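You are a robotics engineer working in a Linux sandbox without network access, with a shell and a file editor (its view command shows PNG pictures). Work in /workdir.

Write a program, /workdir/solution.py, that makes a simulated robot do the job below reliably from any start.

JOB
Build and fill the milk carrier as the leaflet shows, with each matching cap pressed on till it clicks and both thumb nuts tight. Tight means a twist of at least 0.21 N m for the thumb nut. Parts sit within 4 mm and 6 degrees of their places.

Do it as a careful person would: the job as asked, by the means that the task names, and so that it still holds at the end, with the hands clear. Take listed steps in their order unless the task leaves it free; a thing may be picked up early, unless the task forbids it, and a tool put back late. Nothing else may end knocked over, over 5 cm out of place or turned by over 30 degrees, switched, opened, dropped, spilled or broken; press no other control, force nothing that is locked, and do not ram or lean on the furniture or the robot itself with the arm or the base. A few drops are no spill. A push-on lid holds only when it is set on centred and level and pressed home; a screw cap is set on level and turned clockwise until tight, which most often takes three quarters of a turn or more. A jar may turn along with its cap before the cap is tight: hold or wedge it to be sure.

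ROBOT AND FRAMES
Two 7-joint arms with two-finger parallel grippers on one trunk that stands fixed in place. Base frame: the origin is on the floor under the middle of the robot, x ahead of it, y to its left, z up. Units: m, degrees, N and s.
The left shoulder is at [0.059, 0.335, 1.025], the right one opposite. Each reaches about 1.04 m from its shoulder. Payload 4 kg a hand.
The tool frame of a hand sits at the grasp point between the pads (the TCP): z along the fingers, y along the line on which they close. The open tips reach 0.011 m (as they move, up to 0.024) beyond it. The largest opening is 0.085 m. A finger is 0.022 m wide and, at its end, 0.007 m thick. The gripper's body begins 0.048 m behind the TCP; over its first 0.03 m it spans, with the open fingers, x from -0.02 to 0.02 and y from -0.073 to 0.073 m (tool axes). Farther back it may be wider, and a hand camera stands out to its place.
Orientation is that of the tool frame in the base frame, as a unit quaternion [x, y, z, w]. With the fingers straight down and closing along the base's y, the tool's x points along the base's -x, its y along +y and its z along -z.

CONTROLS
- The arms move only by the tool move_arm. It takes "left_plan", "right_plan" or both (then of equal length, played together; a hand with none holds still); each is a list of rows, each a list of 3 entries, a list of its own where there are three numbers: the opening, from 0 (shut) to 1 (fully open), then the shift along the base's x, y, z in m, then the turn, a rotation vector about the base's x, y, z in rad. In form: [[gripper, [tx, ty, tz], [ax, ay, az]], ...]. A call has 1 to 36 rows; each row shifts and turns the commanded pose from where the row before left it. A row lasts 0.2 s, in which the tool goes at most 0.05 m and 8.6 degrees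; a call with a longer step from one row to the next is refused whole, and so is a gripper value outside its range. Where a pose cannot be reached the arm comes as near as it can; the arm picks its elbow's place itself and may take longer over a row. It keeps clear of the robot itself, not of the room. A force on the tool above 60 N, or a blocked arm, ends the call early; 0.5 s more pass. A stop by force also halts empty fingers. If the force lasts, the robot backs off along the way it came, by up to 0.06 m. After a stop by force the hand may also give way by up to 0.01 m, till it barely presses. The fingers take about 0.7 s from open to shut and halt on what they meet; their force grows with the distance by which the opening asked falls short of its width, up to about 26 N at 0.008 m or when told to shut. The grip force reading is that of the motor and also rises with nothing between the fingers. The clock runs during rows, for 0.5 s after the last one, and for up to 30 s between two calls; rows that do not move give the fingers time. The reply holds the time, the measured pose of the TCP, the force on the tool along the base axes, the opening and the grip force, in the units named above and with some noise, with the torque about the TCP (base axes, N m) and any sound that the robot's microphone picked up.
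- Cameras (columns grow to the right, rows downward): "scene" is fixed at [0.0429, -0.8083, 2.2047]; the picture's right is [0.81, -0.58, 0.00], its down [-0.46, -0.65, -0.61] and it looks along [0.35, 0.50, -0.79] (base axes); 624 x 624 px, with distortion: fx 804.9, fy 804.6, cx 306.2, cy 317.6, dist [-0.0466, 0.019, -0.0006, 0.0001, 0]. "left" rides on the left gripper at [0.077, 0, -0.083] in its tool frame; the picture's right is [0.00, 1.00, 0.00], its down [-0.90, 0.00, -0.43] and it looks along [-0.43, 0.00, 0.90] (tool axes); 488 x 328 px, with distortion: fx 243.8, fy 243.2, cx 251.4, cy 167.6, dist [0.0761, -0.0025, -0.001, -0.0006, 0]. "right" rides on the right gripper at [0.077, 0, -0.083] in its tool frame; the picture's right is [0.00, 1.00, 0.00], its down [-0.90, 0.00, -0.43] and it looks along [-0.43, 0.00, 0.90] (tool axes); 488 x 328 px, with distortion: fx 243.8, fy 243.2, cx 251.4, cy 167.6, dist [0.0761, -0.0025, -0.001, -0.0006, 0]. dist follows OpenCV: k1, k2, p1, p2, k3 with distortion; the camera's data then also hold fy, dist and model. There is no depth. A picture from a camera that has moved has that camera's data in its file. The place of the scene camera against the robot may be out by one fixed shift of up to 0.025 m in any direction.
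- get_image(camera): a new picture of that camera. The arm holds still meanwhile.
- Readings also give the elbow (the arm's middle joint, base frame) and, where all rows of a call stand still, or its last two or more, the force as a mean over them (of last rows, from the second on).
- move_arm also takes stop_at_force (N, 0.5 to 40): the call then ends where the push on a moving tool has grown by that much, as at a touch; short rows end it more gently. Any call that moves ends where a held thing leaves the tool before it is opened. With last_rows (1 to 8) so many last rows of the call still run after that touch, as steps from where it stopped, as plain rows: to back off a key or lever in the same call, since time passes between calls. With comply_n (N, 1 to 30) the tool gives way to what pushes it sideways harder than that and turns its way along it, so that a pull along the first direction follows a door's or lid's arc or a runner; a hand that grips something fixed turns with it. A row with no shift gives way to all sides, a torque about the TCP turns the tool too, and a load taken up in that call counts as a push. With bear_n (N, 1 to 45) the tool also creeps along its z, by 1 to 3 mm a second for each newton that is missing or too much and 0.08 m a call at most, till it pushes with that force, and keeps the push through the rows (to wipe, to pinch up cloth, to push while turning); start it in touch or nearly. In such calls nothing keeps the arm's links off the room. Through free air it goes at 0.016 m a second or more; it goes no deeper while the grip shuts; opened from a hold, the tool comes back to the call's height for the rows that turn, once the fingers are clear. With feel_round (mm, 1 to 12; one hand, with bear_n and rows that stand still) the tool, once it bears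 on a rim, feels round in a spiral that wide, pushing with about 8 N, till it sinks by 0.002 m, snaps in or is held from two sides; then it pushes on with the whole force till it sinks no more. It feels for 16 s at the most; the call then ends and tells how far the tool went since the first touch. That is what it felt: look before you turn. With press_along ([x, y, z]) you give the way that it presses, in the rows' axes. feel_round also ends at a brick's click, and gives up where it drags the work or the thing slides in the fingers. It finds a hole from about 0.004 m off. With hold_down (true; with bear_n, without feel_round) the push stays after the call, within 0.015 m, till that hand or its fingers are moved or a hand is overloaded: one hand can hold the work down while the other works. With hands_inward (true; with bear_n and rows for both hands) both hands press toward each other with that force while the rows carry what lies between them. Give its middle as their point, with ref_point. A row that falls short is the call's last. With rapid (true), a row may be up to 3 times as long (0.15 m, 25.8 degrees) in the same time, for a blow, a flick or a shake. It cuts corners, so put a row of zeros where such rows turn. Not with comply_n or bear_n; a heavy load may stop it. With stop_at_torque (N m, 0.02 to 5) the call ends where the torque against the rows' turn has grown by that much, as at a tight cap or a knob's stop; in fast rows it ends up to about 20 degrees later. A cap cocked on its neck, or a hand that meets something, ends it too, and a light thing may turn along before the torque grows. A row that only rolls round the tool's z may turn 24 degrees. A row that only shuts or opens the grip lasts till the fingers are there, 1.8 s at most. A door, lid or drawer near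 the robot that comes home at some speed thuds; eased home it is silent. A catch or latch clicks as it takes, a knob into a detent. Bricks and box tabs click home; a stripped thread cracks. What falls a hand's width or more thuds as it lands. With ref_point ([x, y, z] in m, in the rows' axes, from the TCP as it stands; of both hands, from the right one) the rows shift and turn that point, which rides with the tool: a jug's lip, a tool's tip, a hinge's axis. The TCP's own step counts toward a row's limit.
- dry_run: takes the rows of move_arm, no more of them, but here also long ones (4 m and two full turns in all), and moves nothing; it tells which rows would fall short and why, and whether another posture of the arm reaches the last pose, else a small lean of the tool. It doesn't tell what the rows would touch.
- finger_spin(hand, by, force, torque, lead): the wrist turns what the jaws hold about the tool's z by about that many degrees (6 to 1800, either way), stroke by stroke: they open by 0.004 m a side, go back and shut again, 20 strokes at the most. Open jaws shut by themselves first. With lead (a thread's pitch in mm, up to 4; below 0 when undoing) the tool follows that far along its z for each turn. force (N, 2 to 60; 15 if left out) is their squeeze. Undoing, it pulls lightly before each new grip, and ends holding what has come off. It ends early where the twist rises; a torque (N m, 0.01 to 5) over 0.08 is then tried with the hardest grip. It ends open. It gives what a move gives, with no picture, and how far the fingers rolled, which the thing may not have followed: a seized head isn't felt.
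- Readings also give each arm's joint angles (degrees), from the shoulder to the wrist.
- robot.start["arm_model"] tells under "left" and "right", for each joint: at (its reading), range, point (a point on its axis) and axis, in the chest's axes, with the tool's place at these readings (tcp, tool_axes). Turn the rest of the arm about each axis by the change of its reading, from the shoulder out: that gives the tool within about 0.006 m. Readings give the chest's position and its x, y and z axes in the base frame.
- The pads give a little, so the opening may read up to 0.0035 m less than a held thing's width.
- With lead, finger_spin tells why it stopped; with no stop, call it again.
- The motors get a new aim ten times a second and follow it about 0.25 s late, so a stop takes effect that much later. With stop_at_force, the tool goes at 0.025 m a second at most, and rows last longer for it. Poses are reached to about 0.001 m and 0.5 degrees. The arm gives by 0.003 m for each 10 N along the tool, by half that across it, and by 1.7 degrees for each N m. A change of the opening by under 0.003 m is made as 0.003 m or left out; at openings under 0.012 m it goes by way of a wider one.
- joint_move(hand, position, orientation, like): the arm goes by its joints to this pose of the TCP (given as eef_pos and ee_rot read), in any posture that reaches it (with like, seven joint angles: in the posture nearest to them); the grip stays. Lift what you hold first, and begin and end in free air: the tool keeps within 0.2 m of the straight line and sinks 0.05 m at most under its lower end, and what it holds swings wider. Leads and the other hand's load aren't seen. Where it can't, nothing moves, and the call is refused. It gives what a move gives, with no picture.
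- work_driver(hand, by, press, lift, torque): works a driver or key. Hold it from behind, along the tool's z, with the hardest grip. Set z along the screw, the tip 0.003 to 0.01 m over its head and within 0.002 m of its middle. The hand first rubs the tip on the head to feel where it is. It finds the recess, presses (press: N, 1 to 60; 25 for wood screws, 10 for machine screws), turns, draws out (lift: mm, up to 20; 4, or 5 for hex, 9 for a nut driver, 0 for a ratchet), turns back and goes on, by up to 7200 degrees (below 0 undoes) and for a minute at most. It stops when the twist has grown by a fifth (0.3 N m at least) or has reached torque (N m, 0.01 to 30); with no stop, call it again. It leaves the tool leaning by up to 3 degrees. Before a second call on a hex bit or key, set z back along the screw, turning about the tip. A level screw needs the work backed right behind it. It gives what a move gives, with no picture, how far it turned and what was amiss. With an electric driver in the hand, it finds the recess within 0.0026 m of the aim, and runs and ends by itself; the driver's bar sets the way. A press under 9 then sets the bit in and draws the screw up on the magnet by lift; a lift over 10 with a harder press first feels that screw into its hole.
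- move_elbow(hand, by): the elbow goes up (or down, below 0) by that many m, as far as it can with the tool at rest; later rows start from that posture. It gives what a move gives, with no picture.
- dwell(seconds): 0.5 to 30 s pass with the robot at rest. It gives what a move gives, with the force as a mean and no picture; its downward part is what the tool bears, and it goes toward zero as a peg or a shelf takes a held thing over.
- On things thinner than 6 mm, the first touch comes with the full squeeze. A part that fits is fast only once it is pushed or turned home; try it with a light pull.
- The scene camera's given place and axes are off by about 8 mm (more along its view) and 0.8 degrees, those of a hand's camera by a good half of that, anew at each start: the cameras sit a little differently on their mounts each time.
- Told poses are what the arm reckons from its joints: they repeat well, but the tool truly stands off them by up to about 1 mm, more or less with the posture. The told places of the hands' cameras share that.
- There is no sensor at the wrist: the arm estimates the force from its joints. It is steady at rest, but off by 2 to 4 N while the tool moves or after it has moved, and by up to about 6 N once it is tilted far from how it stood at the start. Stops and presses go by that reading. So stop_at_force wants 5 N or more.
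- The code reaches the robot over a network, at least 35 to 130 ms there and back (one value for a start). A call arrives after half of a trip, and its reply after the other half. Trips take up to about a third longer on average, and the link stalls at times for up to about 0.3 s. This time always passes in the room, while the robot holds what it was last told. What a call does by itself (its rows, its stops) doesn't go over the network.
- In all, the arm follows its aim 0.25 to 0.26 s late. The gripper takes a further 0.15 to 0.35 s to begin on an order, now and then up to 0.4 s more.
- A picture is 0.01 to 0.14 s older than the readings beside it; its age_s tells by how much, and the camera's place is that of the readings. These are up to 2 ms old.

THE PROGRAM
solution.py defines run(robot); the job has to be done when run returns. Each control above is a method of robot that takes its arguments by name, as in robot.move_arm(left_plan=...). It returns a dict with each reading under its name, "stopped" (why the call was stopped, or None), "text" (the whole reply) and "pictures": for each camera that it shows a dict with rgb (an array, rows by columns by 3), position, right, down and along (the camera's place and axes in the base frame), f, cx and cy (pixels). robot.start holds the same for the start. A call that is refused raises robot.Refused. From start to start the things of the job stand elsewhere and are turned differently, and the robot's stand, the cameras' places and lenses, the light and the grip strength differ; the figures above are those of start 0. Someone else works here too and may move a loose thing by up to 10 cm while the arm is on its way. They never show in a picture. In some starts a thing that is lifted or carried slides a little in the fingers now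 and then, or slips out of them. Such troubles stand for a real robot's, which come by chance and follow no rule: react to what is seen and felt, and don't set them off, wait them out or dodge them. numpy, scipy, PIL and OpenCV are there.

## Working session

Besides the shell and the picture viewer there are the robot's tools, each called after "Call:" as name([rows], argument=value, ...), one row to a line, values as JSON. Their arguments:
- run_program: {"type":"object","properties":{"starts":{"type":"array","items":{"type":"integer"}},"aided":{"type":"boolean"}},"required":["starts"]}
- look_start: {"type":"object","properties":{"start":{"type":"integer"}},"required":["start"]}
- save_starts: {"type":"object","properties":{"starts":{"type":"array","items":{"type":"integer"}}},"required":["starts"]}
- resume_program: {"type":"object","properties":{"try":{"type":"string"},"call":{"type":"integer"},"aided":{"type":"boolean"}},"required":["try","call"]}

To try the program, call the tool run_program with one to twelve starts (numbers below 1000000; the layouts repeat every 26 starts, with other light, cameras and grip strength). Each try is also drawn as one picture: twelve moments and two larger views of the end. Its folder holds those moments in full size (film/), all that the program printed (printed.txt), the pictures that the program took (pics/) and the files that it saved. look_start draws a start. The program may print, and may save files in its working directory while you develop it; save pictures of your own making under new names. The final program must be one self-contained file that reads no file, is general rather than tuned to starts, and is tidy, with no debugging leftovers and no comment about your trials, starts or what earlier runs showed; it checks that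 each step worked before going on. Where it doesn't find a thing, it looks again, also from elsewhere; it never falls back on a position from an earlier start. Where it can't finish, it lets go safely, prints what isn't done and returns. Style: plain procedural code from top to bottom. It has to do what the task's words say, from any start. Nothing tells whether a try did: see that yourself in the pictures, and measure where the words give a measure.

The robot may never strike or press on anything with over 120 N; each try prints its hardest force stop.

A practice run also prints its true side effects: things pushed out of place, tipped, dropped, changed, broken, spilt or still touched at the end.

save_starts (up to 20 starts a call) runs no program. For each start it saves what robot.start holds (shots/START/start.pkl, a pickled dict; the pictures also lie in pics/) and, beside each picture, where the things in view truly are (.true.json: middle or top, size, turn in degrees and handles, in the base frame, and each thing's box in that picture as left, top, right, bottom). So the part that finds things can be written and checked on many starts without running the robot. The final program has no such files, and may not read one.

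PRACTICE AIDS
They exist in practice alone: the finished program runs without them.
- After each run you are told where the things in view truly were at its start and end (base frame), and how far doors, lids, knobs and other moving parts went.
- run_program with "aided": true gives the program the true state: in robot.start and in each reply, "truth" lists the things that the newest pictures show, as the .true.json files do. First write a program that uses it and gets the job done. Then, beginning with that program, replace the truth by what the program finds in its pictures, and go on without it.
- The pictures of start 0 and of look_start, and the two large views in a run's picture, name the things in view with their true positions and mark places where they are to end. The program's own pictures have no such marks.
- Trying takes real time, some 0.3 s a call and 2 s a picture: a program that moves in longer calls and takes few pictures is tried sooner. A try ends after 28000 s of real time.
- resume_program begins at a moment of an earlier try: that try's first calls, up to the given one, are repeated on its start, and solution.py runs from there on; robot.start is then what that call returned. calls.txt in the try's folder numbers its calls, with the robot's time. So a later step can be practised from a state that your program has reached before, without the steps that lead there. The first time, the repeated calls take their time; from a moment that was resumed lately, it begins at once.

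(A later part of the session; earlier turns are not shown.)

```bash
cd /workdir; for s in 107 111 119 82 130 131 132 133 134 135 136 137; do d=runs/034_start$s; echo $s snaps $(grep -c snap $d/log.txt) tq $(grep -c "torque asked" $d/log.txt) $(grep SLID $d/log.txt | grep -c "end board"); done; grep -h "SLID end" runs/034*/log.txt; cat dev/lg.sh; dev/lg.sh 034_start133 490 625 a | cut -c1-260 | head -150
```

```text
107 snaps 4 tq 3 0
111 snaps 4 tq 3 0
119 snaps 4 tq 3 0
82 snaps 4 tq 3 0
130 snaps 4 tq 3 0
131 snaps 4 tq 3 0
132 snaps 4 tq 3 2
133 snaps 0 tq 0 2
134 snaps 4 tq 3 0
135 snaps 4 tq 3 0
136 snaps 4 tq 3 0
137 snaps 4 tq 3 0
[124 t244 p33] SLID end board 2 [28.6, 0.0, -10.4] rot[-0.0, -10.0, -0.0] grounded
[207 t352 p36] SLID end board 2 [-27.0, 0.0, -2.1] rot[0.0, 9.0, 0.0] grounded
[147 t278 p37] SLID end board 1 [-15.9, -0.0, -18.3] rot[-0.0, 7.0, 0.0] grounded
[176 t322 p42] SLID end board 2 [0.5, -0.0, -1.8] rot[-0.0, 0.2, -0.0] grounded
#!/bin/bash
# lg.sh RUN FROM TO [all]: compact log between calls
f=/workdir/runs/$1/log.txt
awk -v a=$2 -v b=$3 '{n=$1; gsub(/[^0-9]/,"",n); if ($0 ~ /^ *\[[0-9]+ t/) cur=n+0} cur>=a && cur<=b' $f | { if [ -z "$4" ]; then grep -v "^   \[" ; else cat; fi; } | sed 's/move_arm //; s/stop_at_force/saf/; s/ez1.*wall ...../ /; s/(.* hand): the force.*//; s/sig \[[^]]*\] //; s/, /,/g; s/-0\.0\b/0/g; s/\.0\b//g' | cut -c1-170
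   [490 t962] right 16 {} pos[522.9,-458.7,901.5] F[-3.1,-1.8,0.3] op52.8 j[-38,36,2,100,-48,61,104]   {'hardest press of base,trunk or arm so far': '122 N','stops so far
   [491 t965] right 10 {'saf': 8} pos[537.5,-436.7,871.4] F[-1.7,-1.9,0.7] op52.8 j[-36,39,1,102,-51,56,105]   {'hardest press of base,trunk or arm so far': '122 N','stop
   [492 t966] right 2 {} pos[537.8,-437.9,871.5] F[-0.5,-3.3,0.4] op32.9 j[-36,38,1,102,-51,56,105]   {'hardest press of base,trunk or arm so far': '122 N','stops so far'
   [493 t969] left 2 {} pos[556.4,-394.6,812.3] F[1.5,-2.9,-1.5] op62.9 j[85,87,62,74,2,-36,-35]   {'hardest press of base,trunk or arm so far': '122 N','stops so far': 2
   [494 t971] left 5 {} pos[533.4,-366.4,821.7] F[0.1,-2.4,-0.8] op62.9 j[89,85,61,84,2,-42,-34]   {'hardest press of base,trunk or arm so far': '122 N','stops so far': 2
[494 t971 p104] handed True
[494 t971 p104] PUT DOWN [743.7,-399.2,740] rot[0,0,-0.1]
   [495 t980] left 20 {} pos[477.8,198.5,1035.2] F[0.6,0.5,-0.7] op62.9 j[-23,28,-70,93,-142,-76,142]   {'hardest press of base,trunk or arm so far': '122 N','stops so fa
   [496 t982] move_elbow left 0 {'hand': 'left','by': 0.1} pos[478.4,198.7,1034.8] F[-0.8,-2.1,-1.6] op62.9 j[-10,19,-44,93,-155,-69,154]   {'hardest press of base,trunk 
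   [497 t982] left 2 {} pos[472.5,280.1,1068.3] F[1.5,-1.8,-0.3] op62.9 j[-29,23,-57,85,-157,-83,155]   {'hardest press of base,trunk or arm so far': '122 N','stops so fa
   [498 t984] move_elbow left 0 {'hand': 'left','by': 0.1} pos[472.9,279.7,1067.8] F[2,-0.5,-0.6] op62.9 j[-11,16,-28,85,-168,-80,165]   {'hardest press of base,trunk or 
   [499 t985] left 2 {} pos[467.3,271.5,1040.4] F[-0.8,0.9,0.5] op62.9 j[-17,18,-34,89,-170,-76,170]   {'hardest press of base,trunk or arm so far': '122 N','stops so far
   [500 t986] move_elbow left 0 {'hand': 'left','by': 0.1} pos[467.4,271.4,1040.4] F[-0.6,1,0.4] op62.9 j[-17,18,-34,89,-170,-76,170]   {'hardest press of base,trunk or a
   [501 t987] left 1 {} pos[467.4,271.4,1040.4] F[-0.5,1,0.4] op62.9 j[-17,18,-34,89,-170,-76,170]   {'hardest press of base,trunk or arm so far': '122 N','stops so far':
   [502 t988] move_elbow left 0 {'hand': 'left','by': 0.1} pos[467.4,271.4,1040.4] F[-0.5,0.9,0.4] op62.9 j[-17,18,-34,89,-170,-76,170]   {'hardest press of base,trunk or
   [503 t992] right 18 {} pos[741.2,-397.8,919.2] F[-1.8,0.4,-5.1] op32.9 j[2,56,28,42,-24,81,16]   {'hardest press of base,trunk or arm so far': '122 N','stops so far': 
   [505 t995] right 7 {'saf': 8} pos[741.3,-398.3,892.4] F[0.1,1.1,-5.5] op32.9 j[3,57,27,45,-24,77,16]   {'hardest press of base,trunk or arm so far': '122 N','stops so 
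   [506 t997] right 5 {'saf': 8} pos[742.2,-398,885.2] F[0.5,-1.3,-2.6] op32.9 j[3,58,27,46,-24,76,16]   {'hardest press of base,trunk or arm so far': '122 N','stops so f
   [507 t998] right 2 {} pos[741.7,-397.9,883.3] F[-0.5,0.2,-0.5] op47.1 j[3,58,27,45,-24,76,16]   {'hardest press of base,trunk or arm so far': '122 N','stops so far': 2
   [508 t1000] right 5 {} pos[738.9,-398.1,923.8] F[0.6,-0.8,-1] op47.1 j[3,56,29,42,-25,82,16]   {'hardest press of base,trunk or arm so far': '122 N','stops so far': 2}
[509 t1000 p106] align bottle 2 [106] 0.003 share 0.92 d [-0.4,1.6,0] rot[0,0,0]
[510 t1001 p106] CHECKPOINT 510 aside
[510 t1001 p106] TAKE bottle 2 right 23.2 grip [-2,0,144.5] rot[179.8,0,7.9] to [637.8,-16.4,756] rot[0,0,93.7]
   [511 t1002] right 2 {} pos[737.2,-396.4,924.6] F[0.3,-0.6,-0.4] op59.3 j[3,55,29,43,-25,81,16]   {'hardest press of base,trunk or arm so far': '122 N','stops so far': 
[512 t1002 p107] align bottle 2 [107] 0.003 share 0.96 d [0,0.3,0] rot[0,0,0]
   [513 t1005] right 10 {'saf': 8} pos[741.1,-396.9,884.5] F[-1.1,1,0] op59.3 j[4,58,28,46,-26,76,17]   {'hardest press of base,trunk or arm so far': '122 N','stops so fa
   [514 t1006] right 2 {} pos[741.1,-397,884.9] F[-0.3,-0.3,0.5] op32.9 j[4,58,28,46,-26,76,17]   {'hardest press of base,trunk or arm so far': '122 N','stops so far': 2}
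   [515 t1008] right 3 {'saf': 20} pos[741.2,-396.1,896.1] F[0.1,-1.3,-5.3] op32.9 j[3,57,28,45,-25,77,17]   {'hardest press of base,trunk or arm so far': '122 N','stops 
[515 t1008 p107] took True
   [516 t1018] right 36 {} pos[634.2,-104.1,1079.4] F[0.2,-1.1,-6.2] op32.9 j[23,44,13,35,-13,99,57]   {'hardest press of base,trunk or arm so far': '122 N','stops so far
   [517 t1021] right 10 {} pos[637.6,-18,996.1] F[-2,-0.5,-4.9] op32.9 j[29,52,11,34,-13,92,70]   {'hardest press of base,trunk or arm so far': '122 N','stops so far': 2}
[518 t1021 p108] align floor [108] 0.003 share 0.79 d [-1.5,0.8,0] rot[0,0,0.4]
   [519 t1022] right 1 {'saf': 8} pos[636.2,-18.1,993.2] F[-0.6,-0.8,-5] op32.9 j[29,52,11,35,-13,92,71]   {'hardest press of base,trunk or arm so far': '122 N','stops so
   [520 t1023] right 1 {'saf': 8} pos[636.4,-16.7,995.1] F[-1.3,-0.1,-3.6] op32.9 j[29,52,11,34,-13,92,71]   {'hardest press of base,trunk or arm so far': '122 N','stops 
   [521 t1024] right 1 {'saf': 8} pos[636.3,-18.1,994.5] F[-0.7,-1.3,-5] op32.9 j[29,52,11,35,-13,92,71]   {'hardest press of base,trunk or arm so far': '122 N','stops so
   [522 t1025] right 1 {'saf': 8} pos[636.4,-18,994.6] F[-0.8,-1.1,-4.9] op32.9 j[29,52,11,35,-13,92,71]   {'hardest press of base,trunk or arm so far': '122 N','stops so
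[522 t1025 p108] steered [-0.5,-0.3,-0.3] rot[0,0.1,0]
   [523 t1030] right 25 {'saf': 8} pos[636.3,-17,901.8] F[-1,-0.3,-0.3] op32.9 j[30,54,10,48,-13,77,73]   {'hardest press of base,trunk or arm so far': '122 N','stops so 
[523 t1030 p108] part [0.5,0.1,0.9] rot[0.2,0.1,0]
   [524 t1032] right 5 {'saf': 10} pos[636.4,-17.2,901.8] F[0.5,-1.3,-0.9] op32.9 j[30,54,11,48,-14,78,74]  stopped in row 4 
[524 t1032 p108] part [0.3,0.5,0.9] rot[0.3,0.1,0]
   [525 t1033] right 2 {} pos[636.4,-17.3,901.9] F[-0.1,-1.3,0] op47.1 j[30,54,10,48,-13,77,73]   {'hardest press of base,trunk or arm so far': '122 N','stops so far': 2}
   [526 t1034] right 5 {} pos[635.8,-21,941.6] F[0.1,1.6,-1.1] op47.1 j[29,52,10,45,-12,82,72]   {'hardest press of base,trunk or arm so far': '122 N','stops so far': 2}
[527 t1034 p109] align floor [109] 0.003 share 0.73 d [0.4,-0.4,0] rot[0,0,0.2]
[527 t1034 p109] align bottle 2 [109] 0.003 share 0.88 d [-0.8,0,0] rot[0,0,0]
[528 t1036 p109] CHECKPOINT 528 seated bottle
[528 t1036 p109] SEAT bottle [35.5,-50.5,0] rot[0,0,0]
[528 t1036 p109] TAKE bottle 1 right 23.5 grip [-2,0,144.5] rot[179.8,0,7.9] to [643.7,-116.4,756] rot[0,0,64.3]
   [529 t1041] right 20 {} pos[621.1,-283.2,925.5] F[-0.5,-1.3,1.1] op59.3 j[23,39,32,78,-21,64,11]   {'hardest press of base,trunk or arm so far': '122 N','stops so far'
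[530 t1041 p110] align bottle 1 [110] 0.003 share 0.92 d [0.3,-0.2,0] rot[0,0,0]
   [531 t1044] right 10 {'saf': 8} pos[625.7,-283.6,885.4] F[0.4,-0.9,1.6] op59.3 j[22,42,30,81,-23,59,12]   {'hardest press of base,trunk or arm so far': '122 N','stops 
   [532 t1046] right 2 {} pos[625.6,-283.8,885.5] F[0.6,-1.4,1.6] op32.9 j[22,42,30,81,-23,59,12]   {'hardest press of base,trunk or arm so far': '122 N','stops so far': 
   [533 t1047] right 3 {'saf': 20} pos[625.3,-283.5,897.6] F[0.2,-0.6,-4.1] op32.9 j[22,41,30,80,-22,60,12]   {'hardest press of base,trunk or arm so far': '122 N','stops
[533 t1047 p110] took True
   [534 t1054] right 31 {} pos[642.1,-117.8,996.1] F[0.3,0.4,-5] op32.9 j[26,44,18,52,-16,83,53]   {'hardest press of base,trunk or arm so far': '122 N','stops so far': 2
[535 t1054 p111] align floor [111] 0.003 share 0.77 d [0.5,-0.2,0] rot[0,0,-0.4]
   [536 t1056] right 1 {'saf': 8} pos[643.2,-118.8,995.5] F[-0.1,0.1,-3.2] op32.9 j[26,44,18,52,-16,83,53]   {'hardest press of base,trunk or arm so far': '122 N','stops 
[536 t1056 p111] steered [-0.2,0.1,0] rot[0.2,0.1,0.2]
   [537 t1062] right 25 {'saf': 8} pos[643.4,-118.7,902.4] F[-1.8,-1.1,0] op32.9 j[26,47,17,63,-17,69,55]   {'hardest press of base,trunk or arm so far': '122 N','stops s
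[537 t1062 p111] part [0.1,-0.4,0.9] rot[0,0.1,0.2]
   [538 t1063] right 5 {'saf': 10} pos[643.2,-118.8,902.4] F[-0.2,-1.3,-1.4] op32.9 j[26,47,16,63,-17,69,55]  stopped in row 4 
[538 t1063 p111] part [-0.1,-0.3,0.9] rot[0,0.1,0.2]
   [539 t1065] right 2 {} pos[643.2,-118.8,902.5] F[-0.5,-0.4,0.8] op47.1 j[26,47,16,63,-17,69,55]   {'hardest press of base,trunk or arm so far': '122 N','stops so far':
   [540 t1066] right 5 {} pos[641.3,-122.2,942.2] F[-1.3,-0.6,0.1] op47.1 j[25,45,16,60,-16,74,54]   {'hardest press of base,trunk or arm so far': '122 N','stops so far':
[541 t1066 p112] align floor [112] 0.003 share 0.78 d [0,-0.2,0] rot[0,0,0]
[541 t1066 p112] align bottle 1 [112] 0.003 share 0.72 d [-1,-0.3,0] rot[0,0,0]
[542 t1068 p112] CHECKPOINT 542 seated bottle
[542 t1068 p112] SEAT cap [0,0,128] rot[0,0,0]
[542 t1068 p112] TAKE cap 1 left 15.2 grip [-7.7,0,26.8] rot[177.3,0,31.3] to [643.7,-118,884] rot[0,0,-71.1]
   [543 t1073] right 19 {} pos[441.9,-475.6,1042.5] F[-0.4,0.6,-1.2] op47.1 j[12,17,44,92,-12,77,14]   {'hardest press of base,trunk or arm so far': '122 N','stops so far
   [544 t1074] left 2 {} pos[549.2,252.3,1016.5] F[0.1,-1.1,-2.1] op66.9 j[-20,31,-48,81,-155,-74,161]   {'hardest press of base,trunk or arm so far': '122 N','stops so f
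   [545 t1076] move_elbow left 0 {'hand': 'left','by': 0.1} pos[549.1,252.3,1016.2] F[1.8,-2.2,-0.5] op66.9 j[-10,27,-30,81,-165,-71,169]   {'hardest press of base,trunk 
   [546 t1077] left 2 {} pos[630.5,233,991.1] F[0.4,-1.1,-3.7] op66.9 j[-13,40,-44,71,-150,-71,162]   {'hardest press of base,trunk or arm so far': '122 N','stops so far'
   [547 t1078] move_elbow left 0 {'hand': 'left','by': 0.1} pos[630.4,233.2,991.7] F[-0.2,-0.1,-1.5] op66.9 j[-5,36,-27,72,-162,-68,170]   {'hardest press of base,trunk o
   [548 t1079] left 2 {} pos[711.8,214.1,966.5] F[-2,-0.8,-0.5] op66.9 j[-7,48,-40,58,-148,-69,166]   {'hardest press of base,trunk or arm so far': '122 N','stops so far'
   [549 t1081] move_elbow left 0 {'hand': 'left','by': 0.1} pos[711.6,213.6,967.2] F[-0.6,0.1,-2.2] op66.9 j[0,44,-22,59,-163,-66,173]   {'hardest press of base,trunk or 
   [550 t1082] left 2 {} pos[793.1,195,942.7] F[1.8,-0.4,-0.4] op66.9 j[-1,58,-37,42,-146,-70,171]   {'hardest press of base,trunk or arm so far': '122 N','stops so far':
   [551 t1083] left 2 {} pos[833.9,185,929.9] F[0.9,-1.4,1] op66.9 j[2,65,-40,29,-142,-72,175]   {'hardest press of base,trunk or arm so far': '122 N','stops so far': 2}
   [553 t1085] left 3 {} pos[844.8,184.8,805.4] F[1.8,-0.6,0.5] op66.9 j[0,73,-40,36,-138,-59,171]   {'hardest press of base,trunk or arm so far': '122 N','stops so far':
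   [554 t1086] left 1 {} pos[843.4,185.3,803.6] F[1.2,-0.7,0.4] op66.9 j[0,73,-40,37,-138,-59,171]   {'hardest press of base,trunk or arm so far': '122 N','stops so far':
[555 t1086 p114] align cap 1 [114] 0.003 share 0.77 d [0.3,0.1,0] rot[0,0,0]
   [556 t1089] left 10 {'saf': 8} pos[857.6,181.7,767.4] F[0.5,-1.2,-1.9] op66.9 j[2,78,-40,31,-137,-59,173]   {'hardest press of base,trunk or arm so far': '122 N','stop
   [557 t1091] left 2 {} pos[857.7,181.8,767.6] F[0.4,-1.2,-1.8] op40.1 j[2,78,-40,31,-137,-59,173]   {'hardest press of base,trunk or arm so far': '122 N','stops so far'
   [558 t1092] left 3 {'saf': 20} pos[857.8,182.1,780.1] F[0.1,-1.2,-1.7] op40.1 j[2,77,-41,31,-137,-60,173]   {'hardest press of base,trunk or arm so far': '122 N','stop
[558 t1092 p114] took True
   [559 t1097] left 7 {} pos[811.2,118.9,812.6] F[0.1,-0.3,-0.9] op40.1 j[1,71,-45,43,-135,-58,176]   {'hardest press of base,trunk or arm so far': '122 N','stops so far'
   [560 t1098] left 6 {} pos[764.7,55.2,830.8] F[-0.1,-0.5,0.8] op40.1 j[0,72,-62,50,-120,-62,176]   {'hardest press of base,trunk or arm so far': '122 N','stops so far':
   [561 t1100] left 6 {} pos[734.5,16.2,895.8] F[-0.2,-1.8,-1.3] op40.1 j[2,80,-99,49,-90,-84,175]   {'hardest press of base,trunk or arm so far': '122 N','stops so far':
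   [562 t1101] left 2 {} pos[735,18.5,906.1] F[1,-2.2,-0.7] op40.1 j[2,79,-99,48,-91,-84,175]   {'hardest press of base,trunk or arm so far': '122 N','stops so far': 2}
   [563 t1103] left 6 {} pos[732.5,15.5,907.9] F[0.7,-2.2,-0.2] op40.1 j[2,79,-99,48,-91,-85,175]   {'hardest press of base,trunk or arm so far': '122 N','stops so far': 
   [564 t1104] left 2 {} pos[732.9,17.6,916.9] F[-0.2,-1.7,-0.4] op40.1 j[2,78,-99,48,-91,-85,175]   {'hardest press of base,trunk or arm so far': '122 N','stops so far':
   [565 t1106] left 6 {} pos[729.1,13.9,916.7] F[0.7,-0.5,-0.8] op40.1 j[2,79,-102,48,-89,-86,175]   {'hardest press of base,trunk or arm so far': '122 N','stops so far':
   [566 t1107] left 2 {} pos[729.3,15,924.2] F[0.4,-0.5,-2.2] op40.1 j[2,78,-102,48,-89,-87,175]   {'hardest press of base,trunk or arm so far': '122 N','stops so far': 2
[566 t1107 p114] TROUBLE the left arm was held up: fell short
[566 t1107 p114] CHECKPOINT 566 trouble
[566 t1107 p114] PUT DOWN [865.1,179.9,740] rot[0,0,-15.1]
   [567 t1110] left 7 {} pos[755.6,48,844.4] F[0,-0.8,0.9] op40.1 j[-2,84,-98,51,-86,-80,170]   {'hardest press of base,trunk or arm so far': '122 N','stops so far': 2}
   [568 t1112] left 4 {} pos[782,83,810.8] F[-0.7,-1.2,0.4] op40.1 j[-3,87,-97,50,-83,-78,167]   {'hardest press of base,trunk or arm so far': '122 N','stops so far': 2}
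   [569 t1114] move_elbow left 0 {'hand': 'left','by': 0.1} pos[782.1,82.9,811.6] F[1.3,-1.7,-0.5] op40.1 j[-1,74,-61,50,-119,-60,172]   {'hardest press of base,trunk or 
   [570 t1115] left 5 {} pos[824.9,138.6,802.8] F[-0.5,-2,1.2] op40.1 j[-2,76,-60,41,-118,-62,169]   {'hardest press of base,trunk or arm so far': '122 N','stops so far':
   [571 t1117] left 4 {} pos[855.1,178.4,799.4] F[0.3,-1.4,-1.1] op40.1 j[-1,79,-59,31,-119,-65,169]   {'hardest press of base,trunk or arm so far': '122 N','stops so far
   [572 t1117] left 1 {} pos[857.5,181.1,802.2] F[-0.1,-1.7,-1] op40.1 j[-1,79,-59,30,-119,-66,169]   {'hardest press of base,trunk or arm so far': '122 N','stops so far'
   [574 t1120] left 7 {'saf': 8} pos[858,181.8,775] F[-0.3,-1.5,-0.2] op40.1 j[-1,81,-59,31,-118,-63,169]   {'hardest press of base,trunk or arm so far': '122 N','stops s
   [575 t1122] left 5 {'saf': 8} pos[858.3,182,767.6] F[-0.6,-1.8,2] op40.1 j[-1,81,-59,31,-118,-62,168]   {'hardest press of base,trunk or arm so far': '122 N','stops so
   [576 t1123] left 2 {} pos[858.1,181.9,765.8] F[-0.5,-1.4,-0.7] op54 j[-1,81,-58,32,-118,-62,168]   {'hardest press of base,trunk or arm so far': '122 N','stops so far'
   [577 t1124] left 5 {} pos[844.7,185.3,803.6] F[2,-1.9,-1.1] op54 j[-4,77,-59,37,-118,-64,166]   {'hardest press of base,trunk or arm so far': '122 N','stops so far': 2
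[578 t1124 p116] align cap 1 [116] 0.003 share 0.68 d [-0.1,0.4,0] rot[0,0,0]
   [579 t1126] left 2 {} pos[837.9,185.1,883.6] F[-0.4,-0.2,-1.8] op54 j[-3,71,-61,34,-120,-71,168]   {'hardest press of base,trunk or arm so far': '122 N','stops so far'
   [580 t1127] left 2 {} pos[834.8,185.1,923.2] F[1.9,-1.7,-0.2] op54 j[-2,69,-62,31,-120,-75,169]   {'hardest press of base,trunk or arm so far': '122 N','stops so far':
   [581 t1128] left 2 {} pos[763.2,202.9,921.5] F[0.5,-1.7,0] op54 j[-10,62,-61,53,-124,-72,159]   {'hardest press of base,trunk or arm so far': '122 N','stops so far': 2
   [582 t1130] move_elbow left 0 {'hand': 'left','by': 0.1} pos[763.1,202.1,922] F[-0.7,-1.3,-0.9] op54 j[2,52,-20,53,-163,-61,175]   {'hardest press of base,trunk or arm
   [583 t1132] left 3 {} pos[656.1,228.9,922.2] F[0.7,-1.6,-1.5] op54 j[-10,44,-38,74,-150,-60,162]   {'hardest press of base,trunk or arm so far': '122 N','stops so far'
   [584 t1133] move_elbow left 0 {'hand': 'left','by': 0.1} pos[656.2,228.6,922.1] F[0.7,-1.4,-1] op54 j[-3,41,-22,75,-163,-57,171]   {'hardest press of base,trunk or arm
   [585 t1134] left 2 {} pos[624.8,235.4,941.1] F[1,-0.6,-1.4] op54 j[-7,38,-29,78,-159,-60,167]   {'hardest press of base,trunk or arm so far': '122 N','stops so far': 2
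   [586 t1135] move_elbow left 0 {'hand': 'left','by': 0.1} pos[625.1,235.5,941.1] F[0.7,-1.1,-1.7] op54 j[-4,37,-24,78,-164,-60,170]   {'hardest press of base,trunk or a
   [587 t1136] left 2 {} pos[562,249.6,981.1] F[2,-0.8,-2.4] op54 j[-16,32,-40,84,-157,-67,163]   {'hardest press of base,trunk or arm so far': '122 N','stops so far': 2}
   [588 t1138] move_elbow left 0 {'hand': 'left','by': 0.1} pos[561.7,250.1,980.4] F[1.8,-1.3,-1.5] op54 j[0,27,-14,84,-173,-64,175]   {'hardest press of base,trunk or ar
   [589 t1139] left 3 {} pos[467.1,271.4,1040.3] F[1,-0.5,-0.8] op54 j[-22,19,-42,90,-167,-76,168]   {'hardest press of base,trunk or arm so far': '122 N','stops so far':
   [590 t1140] move_elbow left 0 {'hand': 'left','by': 0.1} pos[467.8,271.1,1039.8] F[0.7,-1.4,-1.1] op54 j[-12,17,-26,90,-173,-75,174]   {'hardest press of base,trunk or
   [591 t1141] left 2 {} pos[467.8,271.2,1039.8] F[0.7,-1.4,-1] op54 j[-12,17,-26,90,-173,-75,174]   {'hardest press of base,trunk or arm so far': '122 N','stops so far':
   [592 t1142] left 1 {} pos[467.8,271.2,1039.8] F[0.7,-1.4,-1] op54 j[-12,17,-26,90,-173,-75,174]   {'hardest press of base,trunk or arm so far': '122 N','stops so far':
[593 t1144 p116] CHECKPOINT 593 room
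[593 t1144 p116] SEAT cap [0,0,128] rot[0,0,0]
[593 t1144 p116] TAKE cap 1 left 15.2 grip [-7.7,0,26.8] rot[177.3,0,31.3] to [643.7,-118,884] rot[0,0,-71.1]
   [594 t1146] left 2 {} pos[549.7,252,1014.8] F[-0.9,-1.2,0] op65.9 j[-16,30,-41,81,-159,-73,164]   {'hardest press of base,trunk or arm so far': '122 N','stops so far':
   [595 t1148] move_elbow left 0 {'hand': 'left','by': 0.1} pos[549.3,252,1015.2] F[-0.3,-0.9,0.8] op65.9 j[-13,28,-35,81,-163,-71,167]   {'hardest press of base,trunk or
   [596 t1148] left 2 {} pos[631.2,233.1,990.8] F[0.5,-1.3,-0.4] op65.9 j[-14,41,-47,71,-148,-72,160]   {'hardest press of base,trunk or arm so far': '122 N','stops so fa
   [597 t1150] move_elbow left 0 {'hand': 'left','by': 0.1} pos[631,233.5,990.9] F[1.5,-0.6,0.1] op65.9 j[-1,34,-18,72,-169,-66,174]   {'hardest press of base,trunk or ar
   [598 t1151] left 2 {} pos[712.3,213.7,966] F[-0.9,-0.9,-1.3] op65.9 j[-4,47,-33,59,-153,-68,168]   {'hardest press of base,trunk or arm so far': '122 N','stops so far'
   [599 t1152] left 2 {} pos[793.9,195.5,942.4] F[-1.5,-2.2,-1.2] op65.9 j[-3,59,-43,42,-141,-71,169]   {'hardest press of base,trunk or arm so far': '122 N','stops so fa
   [600 t1154] left 2 {} pos[835.2,185.6,930.3] F[0.3,-1.2,-2.3] op65.9 j[1,65,-43,29,-139,-72,174]   {'hardest press of base,trunk or arm so far': '122 N','stops so far'
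   [602 t1155] left 3 {} pos[846.2,185.2,808.8] F[1.3,-0.9,1.6] op65.9 j[0,72,-41,37,-137,-59,170]   {'hardest press of base,trunk or arm so far': '122 N','stops so far':
   [603 t1157] left 1 {} pos[845.1,186.5,804.3] F[1,-0.9,-0.2] op65.9 j[0,73,-41,37,-137,-59,170]   {'hardest press of base,trunk or arm so far': '122 N','stops so far': 
[604 t1157 p118] align cap 1 [118] 0.003 share 0.95 d [0.6,-0.5,0] rot[0,0,0]
   [605 t1160] left 10 {'saf': 8} pos[858.2,181.3,766.6] F[0.9,-3,1.1] op65.9 j[1,78,-41,31,-136,-58,172]   {'hardest press of base,trunk or arm so far': '122 N','stops s
   [606 t1162] left 2 {} pos[858.3,181.6,766.7] F[1,-3,1] op40.1 j[1,78,-41,31,-136,-58,172]   {'hardest press of base,trunk or arm so far': '122 N','stops so far': 2}
   [607 t1163] left 3 {'saf': 20} pos[857.8,181.7,778.9] F[0.6,-2.1,-1.6] op40.1 j[1,77,-42,31,-136,-60,172]   {'hardest press of base,trunk or arm so far': '122 N','stop
[607 t1163 p118] took True
   [608 t1166] left 6 {} pos[817.9,128.8,807.6] F[-1.1,-0.7,-2] op40.1 j[1,72,-45,42,-135,-58,175]   {'hardest press of base,trunk or arm so far': '122 N','stops so far':
   [609 t1168] left 6 {} pos[778.6,56.8,800.6] F[0.6,-0.1,-1.6] op40.1 j[1,75,-60,48,-120,-60,176]   {'hardest press of base,trunk or arm so far': '122 N','stops so far':
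   [610 t1169] left 6 {} pos[763.8,22.2,838.1] F[0.8,-0.6,-0.9] op40.1 j[2,84,-95,45,-90,-78,175]   {'hardest press of base,trunk or arm so far': '122 N','stops so far': 
   [611 t1170] left 2 {} pos[763.9,23.2,850.7] F[0.1,-0.5,-2.4] op40.1 j[2,83,-96,45,-89,-79,175]   {'hardest press of base,trunk or arm so far': '122 N','stops so far': 
   [612 t1172] left 7 {} pos[764.3,21.5,846.7] F[0.6,-0.8,-0.8] op40.1 j[3,82,-94,44,-91,-78,175]   {'hardest press of base,trunk or arm so far': '122 N','stops so far': 
   [613 t1173] left 2 {} pos[764.3,22.2,859.3] F[-1.2,-0.1,-2.3] op40.1 j[3,82,-96,44,-89,-80,175]   {'hardest press of base,trunk or arm so far': '122 N','stops so far':
   [614 t1175] left 7 {} pos[763.6,18.9,853.8] F[-0.9,0.9,-1.5] op40.1 j[3,82,-96,44,-89,-79,175]   {'hardest press of base,trunk or arm so far': '122 N','stops so far': 
   [615 t1176] left 2 {} pos[763.8,19.8,863.7] F[1.3,-0.4,-1.2] op40.1 j[3,82,-96,43,-90,-80,175]   {'hardest press of base,trunk or arm so far': '122 N','stops so far': 
[615 t1176 p118] TROUBLE the left arm was held up: fell short
[615 t1176 p118] CHECKPOINT 615 trouble
[615 t1176 p118] PUT DOWN [865.5,179.6,740] rot[0,0,-15.1]
   [616 t1179] left 7 {} pos[795.9,73.7,811.3] F[0.7,-1.3,-2] op40.1 j[-1,85,-93,44,-88,-76,170]   {'hardest press of base,trunk or arm so far': '122 N','stops so far': 2
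```

```bash
cd /workdir && sed -i "s/s\/stop_at_force\/saf\/;/s\/stop_at_force\/saf\/; s\/hardest press of base, trunk or arm so far\/HP\/;/" dev/lg.sh; dev/lg.sh 034_start133 400 496 a | cut -c1-200; grep -l "hardest press" runs/03[134]*/log.txt; grep -h -o "hardest press of base, trunk or arm so far': '[0-9]* N" runs/03[134]*/log.txt | sort | uniq -c
```

```text
   [400 t732] right 5 {} pos[573.3,-127.1,943.5] F[0.7,-1.1,0.2] op47.1 j[12,37,-12,74,3,68,71]   
[401 t732 p88] align floor [88] 0.003 share 0.72 d [0.2,0.1,0] rot[0,0,-0.1]
[401 t732 p88] align bottle 4 [88] 0.003 share 0.70 d [-0.8,0.2,0] rot[0,0,0]
[402 t733 p88] CHECKPOINT 402 seated bottle
[402 t733 p88] SEAT bottle [35.5,50.5,0] rot[0,0,0]
[402 t733 p88] TAKE bottle 2 right 22.9 grip [-4,0,144.6] rot[179.3,0,15.7] to [637.8,-16.4,756] rot[0,0,78.7]
   [403 t738] right 20 {} pos[758.5,-390.7,928.9] F[-0.3,1,-1.3] op59.3 j[-2,53,9,45,-9,73,9]   
[404 t738 p89] align bottle 2 [89] 0.003 share 1.00 d [-0.2,0.3,0] rot[0,0,0]
   [405 t741] right 10 {'saf': 8} pos[766.2,-390.6,887.5] F[-0.3,0.2,0] op59.3 j[-2,56,9,47,-9,68,9]   
   [406 t743] right 2 {} pos[766.3,-390.1,888.4] F[0.7,-1,-2] op32.9 j[-2,56,8,47,-9,68,10]   
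   [407 t744] right 3 {'saf': 20} pos[766.1,-390.1,899.9] F[-1.7,-2.5,-5.1] op32.9 j[-3,55,8,46,-9,70,9]   
[407 t744 p89] took True
   [408 t748] right 36 {} pos[765.2,-267.2,935.8] F[0.2,-0.7,-0.5] op0 j[5,55,4,39,-7,77,22]  stopped in row 11 (right hand): the held thing left the tool; the commanded 
[408 t748 p89] DROPPED bottle 2 [767.8,-265.8,787.4] rot[0.1,0.3,23.2] floor [605.6,-69.1,756] rot[0,0,3.7] None
[409 t749 p89] CHECKPOINT 409 dropped
   [411 t751] right 2 {} pos[765.3,-267.2,935.8] F[0.2,-1.2,-0.4] op47.1 j[5,55,4,39,-7,77,22]   
   [412 t752] right 5 {} pos[759.3,-269.6,975.7] F[-1.4,-1.1,-0.3] op47.1 j[4,53,4,36,-6,82,21]   
   [413 t754] right 4 {} pos[711,-271.7,996.4] F[1.9,-0.1,-0.9] op0 j[9,40,8,60,-6,66,4]   
   [415 t759] right 22 {} pos[736.8,-221.5,997.4] F[-0.5,1.2,-0.6] op0 j[15,53,-4,34,19,88,108]   
   [417 t764] right 18 {} pos[648.8,-277.3,966.9] F[0.1,-1.1,-1.1] op0 j[12,24,9,102,-12,22,11]   
   [419 t768] right 18 {} pos[745.9,-315.6,997.1] F[-1.8,-0.5,0.5] op0 j[2,55,31,34,-42,93,-101]   
   [421 t773] right 22 {} pos[743.2,-268.4,1002.1] F[0.1,-0.2,-1.1] op0 j[10,56,24,26,-21,95,6]   
[422 t773 p95] LOOKED bottle 2 True merit 0.12 [809.9,-296.3,766] rot[-64.4,76.4,-76.4] views 91 95 21s
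   [423 t795] right 3 {} pos[797.6,-309.4,961.4] F[-0.5,0.3,-0.7] op0 j[16,54,43,47,-39,70,17]   
   [425 t801] right 26 {} pos[828.8,-173.4,909.7] F[3,1.2,0.6] op0 j[36,67,36,40,9,61,104]   
   [426 t802] right 3 {} pos[802.1,-192.4,925.8] F[1.5,-1.2,0.7] op0 j[33,70,36,26,7,80,100]   
   [428 t808] right 21 {} pos[737.4,-268.4,1040.4] F[-0.1,-0.1,-1.1] op0 j[17,45,34,45,-26,81,39]   
   [429 t810] right 10 {} pos[752.3,-311.3,937.6] F[-0.1,-0.5,-0.1] op0 j[20,40,31,85,-41,32,31]   
   [431 t816] right 26 {} pos[751.6,-485.7,972.7] F[-3.4,-3.7,1.3] op0 j[-20,65,41,27,-74,100,-67]   
   [432 t818] right 4 {} pos[809,-425.2,926.8] F[-3.3,-1.6,-1.4] op0 j[-17,71,38,24,-77,92,-88]   
   [434 t824] right 25 {} pos[812,-309.3,966] F[0.6,-1.2,-0.5] op0 j[12,61,47,30,-43,83,12]   
[435 t824 p100] LOOKED bottle 2 True merit 0.15 [809.2,-295.7,766.8] rot[-60.2,78.5,-72.9] views 96 100 23s
[435 t824 p100] SET ASIDE bottle 2
[435 t824 p100] plan aside bottle 2 ['right','left','right'] 13s
[435 t824 p100] TAKE bottle 2 right 5 grip [0,-7.3,35.3] rot[-58.1,-58.1,-75.7] to pass
   [436 t855] right 3 {} pos[823.3,-303.4,930.9] F[-2.4,0.2,0.2] op73.9 j[12,63,47,32,-46,79,1]   
[437 t855 p101] align bottle 2 [101] 0.004 share 0.82 d [0.5,0,0] rot[0,-0.2,0]
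   [438 t857] right 4 {} pos[832.2,-303.9,812] F[0,-0.2,-1] op73.9 j[13,70,45,40,-49,66,5]   
[439 t857 p102] align bottle 2 [102] 0.003 share 0.57 d [0.5,0,-0.4] rot[0,-0.5,0]
[439 t857 p102] align bottle 2 [102] 0.004 share 0.60 d [-0.7,0.1,-0.6] rot[0.1,1,0]
   [440 t859] right 10 {'saf': 8} pos[842.8,-303.1,773.7] F[-0.9,0.9,1.2] op73.9 j[12,74,44,36,-49,64,4]   
   [441 t862] right 2 {} pos[842.8,-303,774.1] F[-0.1,-0.4,1.1] op53.6 j[12,74,44,36,-49,64,4]   
   [442 t864] right 4 {'saf': 20} pos[842.7,-302,794.6] F[-1.1,0.7,-5.6] op53.6 j[12,73,47,35,-51,67,4]   
[442 t864 p102] took True
[442 t864 p102] HAND OVER bottle 2 left at [701.1,-22.2,911.2] rot[-16.6,46.5,4.2] grip [0,5.1,69.5] rot[69.3,-69.3,69.3]
   [443 t872] right 30 {} pos[727.9,-18.4,937.6] F[-4.9,-7.6,0.1] op53.6 j[-2,75,-5,49,-84,85,78]   
   [445 t875] left 3 {} pos[512.3,241.5,965.4] F[-1.3,-1.4,0.7] op74.9 j[12,17,0,103,4,47,-26]   
   [446 t876] left 4 {} pos[550.9,208.2,957.9] F[-1.1,-0.7,-2] op74.9 j[6,18,-6,109,-6,29,-16]   
   [447 t877] left 3 {} pos[587.2,171.8,987.1] F[-0.9,-2.4,-0.9] op74.9 j[-27,26,-39,106,-23,25,15]   
   [448 t878] move_elbow left 0 {'hand': 'left','by': 0.1} pos[587.3,172.8,987.2] F[1.2,-1.1,-1.3] op74.9 j[-22,24,-32,106,-31,27,22]   
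   [449 t880] left 2 {} pos[601,148.5,1004.7] F[0.9,0.1,-0.7] op74.9 j[-30,30,-41,103,-36,29,33]  stopped in row 2 (left hand): the arm was blocked (upper arm on somethin
   [450 t881] move_elbow left 0 {'hand': 'left','by': 0.1} pos[600.6,149.5,1004.6] F[0.2,0.3,0.8] op74.9 j[-12,25,-16,103,-55,38,48]   {'the left upper arm leant on somet
   [451 t882] left 2 {} pos[600.5,150.3,1025.1] F[0.8,-1.3,-1.7] op74.9 j[-12,23,-15,102,-52,40,44]   {'HP': '122 N','stops so far': 1}
   [452 t884] left 2 {} pos[594.6,140.9,1040.6] F[3.5,-0.6,-2.5] op74.9 j[3,22,-1,92,-38,51,21]   {'HP': '122 N','stops so far': 1}
   [453 t885] left 3 {} pos[623,113.4,1023.5] F[1.4,-1.7,0.6] op74.9 j[-12,28,-20,97,-52,39,42]   {'HP': '122 N','stops so far': 1}
   [454 t886] move_elbow left 0 {'hand': 'left','by': 0.1} pos[623.3,113.2,1022.3] F[0.9,-1.5,0.7] op74.9 j[-12,28,-20,97,-52,39,43]   {'HP': '122 N','stops so far': 1}
   [455 t888] left 2 {} pos[646.5,87.9,1007.2] F[1.2,-2.1,0] op74.9 j[-20,38,-33,97,-63,33,64]  stopped in row 2 (left hand): the arm was blocked (upper arm on something 
   [456 t889] move_elbow left 0 {'hand': 'left','by': 0.1} pos[646.3,87.8,1007.5] F[0.7,-2.7,0.5] op74.9 j[-7,34,-12,98,-76,44,70]   {'HP': '122 N','stops so far': 2}
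   [457 t890] left 2 {} pos[646.1,87.8,1027.5] F[1.5,-2.9,-1.6] op74.9 j[-7,32,-12,97,-73,45,66]   {'HP': '122 N','stops so far': 2}
   [458 t892] left 2 {} pos[660.6,7,1041.8] F[0.1,-0.3,-1.3] op74.9 j[-2,38,-14,86,-71,48,63]   {'HP': '122 N','stops so far': 2}
   [459 t893] left 2 {} pos[668.9,-33.1,1048.5] F[1.2,-1.9,-0.4] op74.9 j[1,42,-15,80,-70,49,62]   {'HP': '122 N','stops so far': 2}
   [460 t894] left 3 {} pos[609.3,25.4,1052.5] F[0.7,-1.3,-1.4] op74.9 j[-15,50,-24,91,-81,68,83]   {'HP': '122 N','stops so far': 2}
   [461 t895] move_elbow left 0 {'hand': 'left','by': 0.1} pos[609.7,26.1,1051.6] F[0.6,-1.5,-0.9] op74.9 j[-10,49,-17,91,-84,73,84]   {'HP': '122 N','stops so far': 2}
   [462 t896] left 2 {} pos[590.5,45.8,1053] F[-0.3,-0.4,-1.4] op74.9 j[-14,53,-18,93,-85,80,87]   {'HP': '122 N','stops so far': 2}
   [463 t898] move_elbow left 0 {'hand': 'left','by': 0.1} pos[590.6,45.6,1052.9] F[-0.6,0,-2.1] op74.9 j[-10,52,-12,93,-87,84,88]   {'HP': '122 N','stops so far': 2}
   [464 t899] left 2 {} pos[633.4,90.4,1067.8] F[1.4,-1.7,0.1] op74.9 j[-14,52,-13,99,-99,83,95]   {'HP': '122 N','stops so far': 2}
   [465 t900] move_elbow left 0 {'hand': 'left','by': 0.1} pos[633.1,90.4,1068.1] F[2.2,-0.8,-0.1] op74.9 j[-6,50,1,100,-105,93,93]   {'HP': '122 N','stops so far': 2}
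   [466 t902] left 2 {} pos[674.8,136.4,1082.2] F[0.3,-1.4,-0.8] op74.9 j[-8,51,-1,104,-118,93,100]   {'HP': '122 N','stops so far': 2}
   [467 t902] left 2 {} pos[718.1,181.7,1097.1] F[0.3,0.4,-2.4] op74.9 j[-9,52,-4,106,-132,93,107]   {'HP': '122 N','stops so far': 2}
   [468 t903] move_elbow left 0 {'hand': 'left','by': 0.1} pos[717.4,181.1,1097.3] F[-0.1,0.6,-2.2] op74.9 j[-9,52,-4,106,-132,94,107]   {'HP': '122 N','stops so far': 2}
   [469 t904] left 2 {} pos[760.2,227,1112.2] F[1.7,-3,-1.4] op74.9 j[-9,55,-7,103,-146,95,114]   {'HP': '122 N','stops so far': 2}
   [470 t905] move_elbow left 0 {'hand': 'left','by': 0.1} pos[759.8,226.8,1111.9] F[1.7,-3,-0.7] op74.9 j[-9,55,-7,104,-146,95,114]   {'HP': '122 N','stops so far': 2}
   [471 t907] left 2 {} pos[758.4,206.4,1093.9] F[0,-2.1,-1.1] op74.9 j[-8,57,-6,101,-141,94,112]   {'HP': '122 N','stops so far': 2}
   [472 t908] move_elbow left 0 {'hand': 'left','by': 0.1} pos[758.3,206.4,1094.1] F[-0.1,-2.2,-1.1] op74.9 j[-8,57,-6,101,-141,94,112]   {'HP': '122 N','stops so far': 2
   [473 t909] left 2 {} pos[754.3,164.8,1056.4] F[0.4,-1.1,-0.8] op74.9 j[-6,61,-2,95,-132,94,107]   {'HP': '122 N','stops so far': 2}
   [474 t910] left 2 {} pos[750.6,124.1,1020.9] F[1.6,-0.6,-1] op74.9 j[-5,66,0,86,-123,93,102]   {'HP': '122 N','stops so far': 2}
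   [475 t911] left 2 {} pos[746,83,984.8] F[0.4,-1.3,0.5] op74.9 j[-2,71,1,74,-115,94,97]   {'HP': '122 N','stops so far': 2}
   [476 t912] left 2 {} pos[741.8,41.7,947.9] F[1,-1.4,-2.7] op74.9 j[0,78,2,59,-108,94,90]   {'HP': '122 N','stops so far': 2}
   [477 t912] left 1 {} pos[741.9,41.8,948] F[0.9,-1.4,-2.7] op74.9 j[0,78,2,59,-108,94,90]   {'HP': '122 N','stops so far': 2}
   [478 t915] left 10 {'saf': 8} pos[748.2,5.5,956.8] F[1.5,-0.4,-3.4] op74.9 j[4,78,2,57,-111,92,88]   {'HP': '122 N','stops so far': 2}
   [479 t917] left 2 {} pos[748.7,5.9,956.5] F[1.4,0.2,-3.3] op53.6 j[4,78,2,57,-111,92,88]   {'HP': '122 N','stops so far': 2}
   [480 t919] right 2 {} pos[726,-16.9,936.8] F[-4.1,-3.6,1.8] op62.9 j[-2,75,-5,50,-83,85,78]   {'HP': '122 N','stops so far': 2}
   [481 t921] right 5 {} pos[726,-56.7,938.9] F[-3.9,-5.8,3.2] op62.9 j[-5,75,-5,50,-82,88,78]   {'HP': '122 N','stops so far': 2}
[481 t921 p103] handed True
[481 t921 p103] HAND OVER bottle 2 right at [580,-365.1,752.8] rot[25,-25.6,32.4] grip [-2,0,144.5] rot[179.8,0,7.9]
   [482 t926] right 23 {} pos[441.3,-473.1,1041.1] F[0.3,0.9,0.4] op62.9 j[7,16,36,92,-10,76,11]   {'HP': '122 N','stops so far': 2}
[482 t926 p103] route 7.8s
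   [483 t938] left 8 {} pos[763.8,-3.4,1064.5] F[2.3,-0.4,-5.4] op53.6 j[4,66,1,65,-114,85,85]   {'HP': '122 N','stops so far': 2}
   [484 t941] left 8 {} pos[781,-13.5,1188.8] F[3.6,-1.9,-5.3] op53.6 j[6,54,0,67,-119,75,79]   {'HP': '122 N','stops so far': 2}
   [485 t943] left 9 {} pos[767.3,-57,1241.9] F[1.7,-1.1,-4.7] op53.6 j[13,42,5,67,-108,58,68]   {'HP': '122 N','stops so far': 2}
   [486 t947] left 11 {} pos[703.3,-156.3,1186.9] F[1.2,-0.6,-4.2] op53.6 j[40,36,24,62,-66,41,39]   {'HP': '122 N','stops so far': 2}
   [487 t952] left 19 {} pos[569.4,-318.8,1037.8] F[0.6,-0.9,-5.4] op53.6 j[99,74,82,74,-43,12,-11]   {'HP': '122 N','stops so far': 2}
   [488 t957] left 19 {} pos[557.3,-396,812.2] F[0.7,-2.7,-3.7] op53.6 j[85,87,62,74,2,-36,-35]   {'HP': '122 N','stops so far': 2}
   [490 t962] right 16 {} pos[522.9,-458.7,901.5] F[-3.1,-1.8,0.3] op52.8 j[-38,36,2,100,-48,61,104]   {'HP': '122 N','stops so far': 2}
   [491 t965] right 10 {'saf': 8} pos[537.5,-436.7,871.4] F[-1.7,-1.9,0.7] op52.8 j[-36,39,1,102,-51,56,105]   {'HP': '122 N','stops so far': 2}
   [492 t966] right 2 {} pos[537.8,-437.9,871.5] F[-0.5,-3.3,0.4] op32.9 j[-36,38,1,102,-51,56,105]   {'HP': '122 N','stops so far': 2}
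   [493 t969] left 2 {} pos[556.4,-394.6,812.3] F[1.5,-2.9,-1.5] op62.9 j[85,87,62,74,2,-36,-35]   {'HP': '122 N','stops so far': 2}
   [494 t971] left 5 {} pos[533.4,-366.4,821.7] F[0.1,-2.4,-0.8] op62.9 j[89,85,61,84,2,-42,-34]   {'HP': '122 N','stops so far': 2}
[494 t971 p104] handed True
[494 t971 p104] PUT DOWN [743.7,-399.2,740] rot[0,0,-0.1]
   [495 t980] left 20 {} pos[477.8,198.5,1035.2] F[0.6,0.5,-0.7] op62.9 j[-23,28,-70,93,-142,-76,142]   {'HP': '122 N','stops so far': 2}
   [496 t982] move_elbow left 0 {'hand': 'left','by': 0.1} pos[478.4,198.7,1034.8] F[-0.8,-2.1,-1.6] op62.9 j[-10,19,-44,93,-155,-69,154]   {'HP': '122 N','stops so far':
runs/034_start133/log.txt
    245 hardest press of base, trunk or arm so far': '122 N
```

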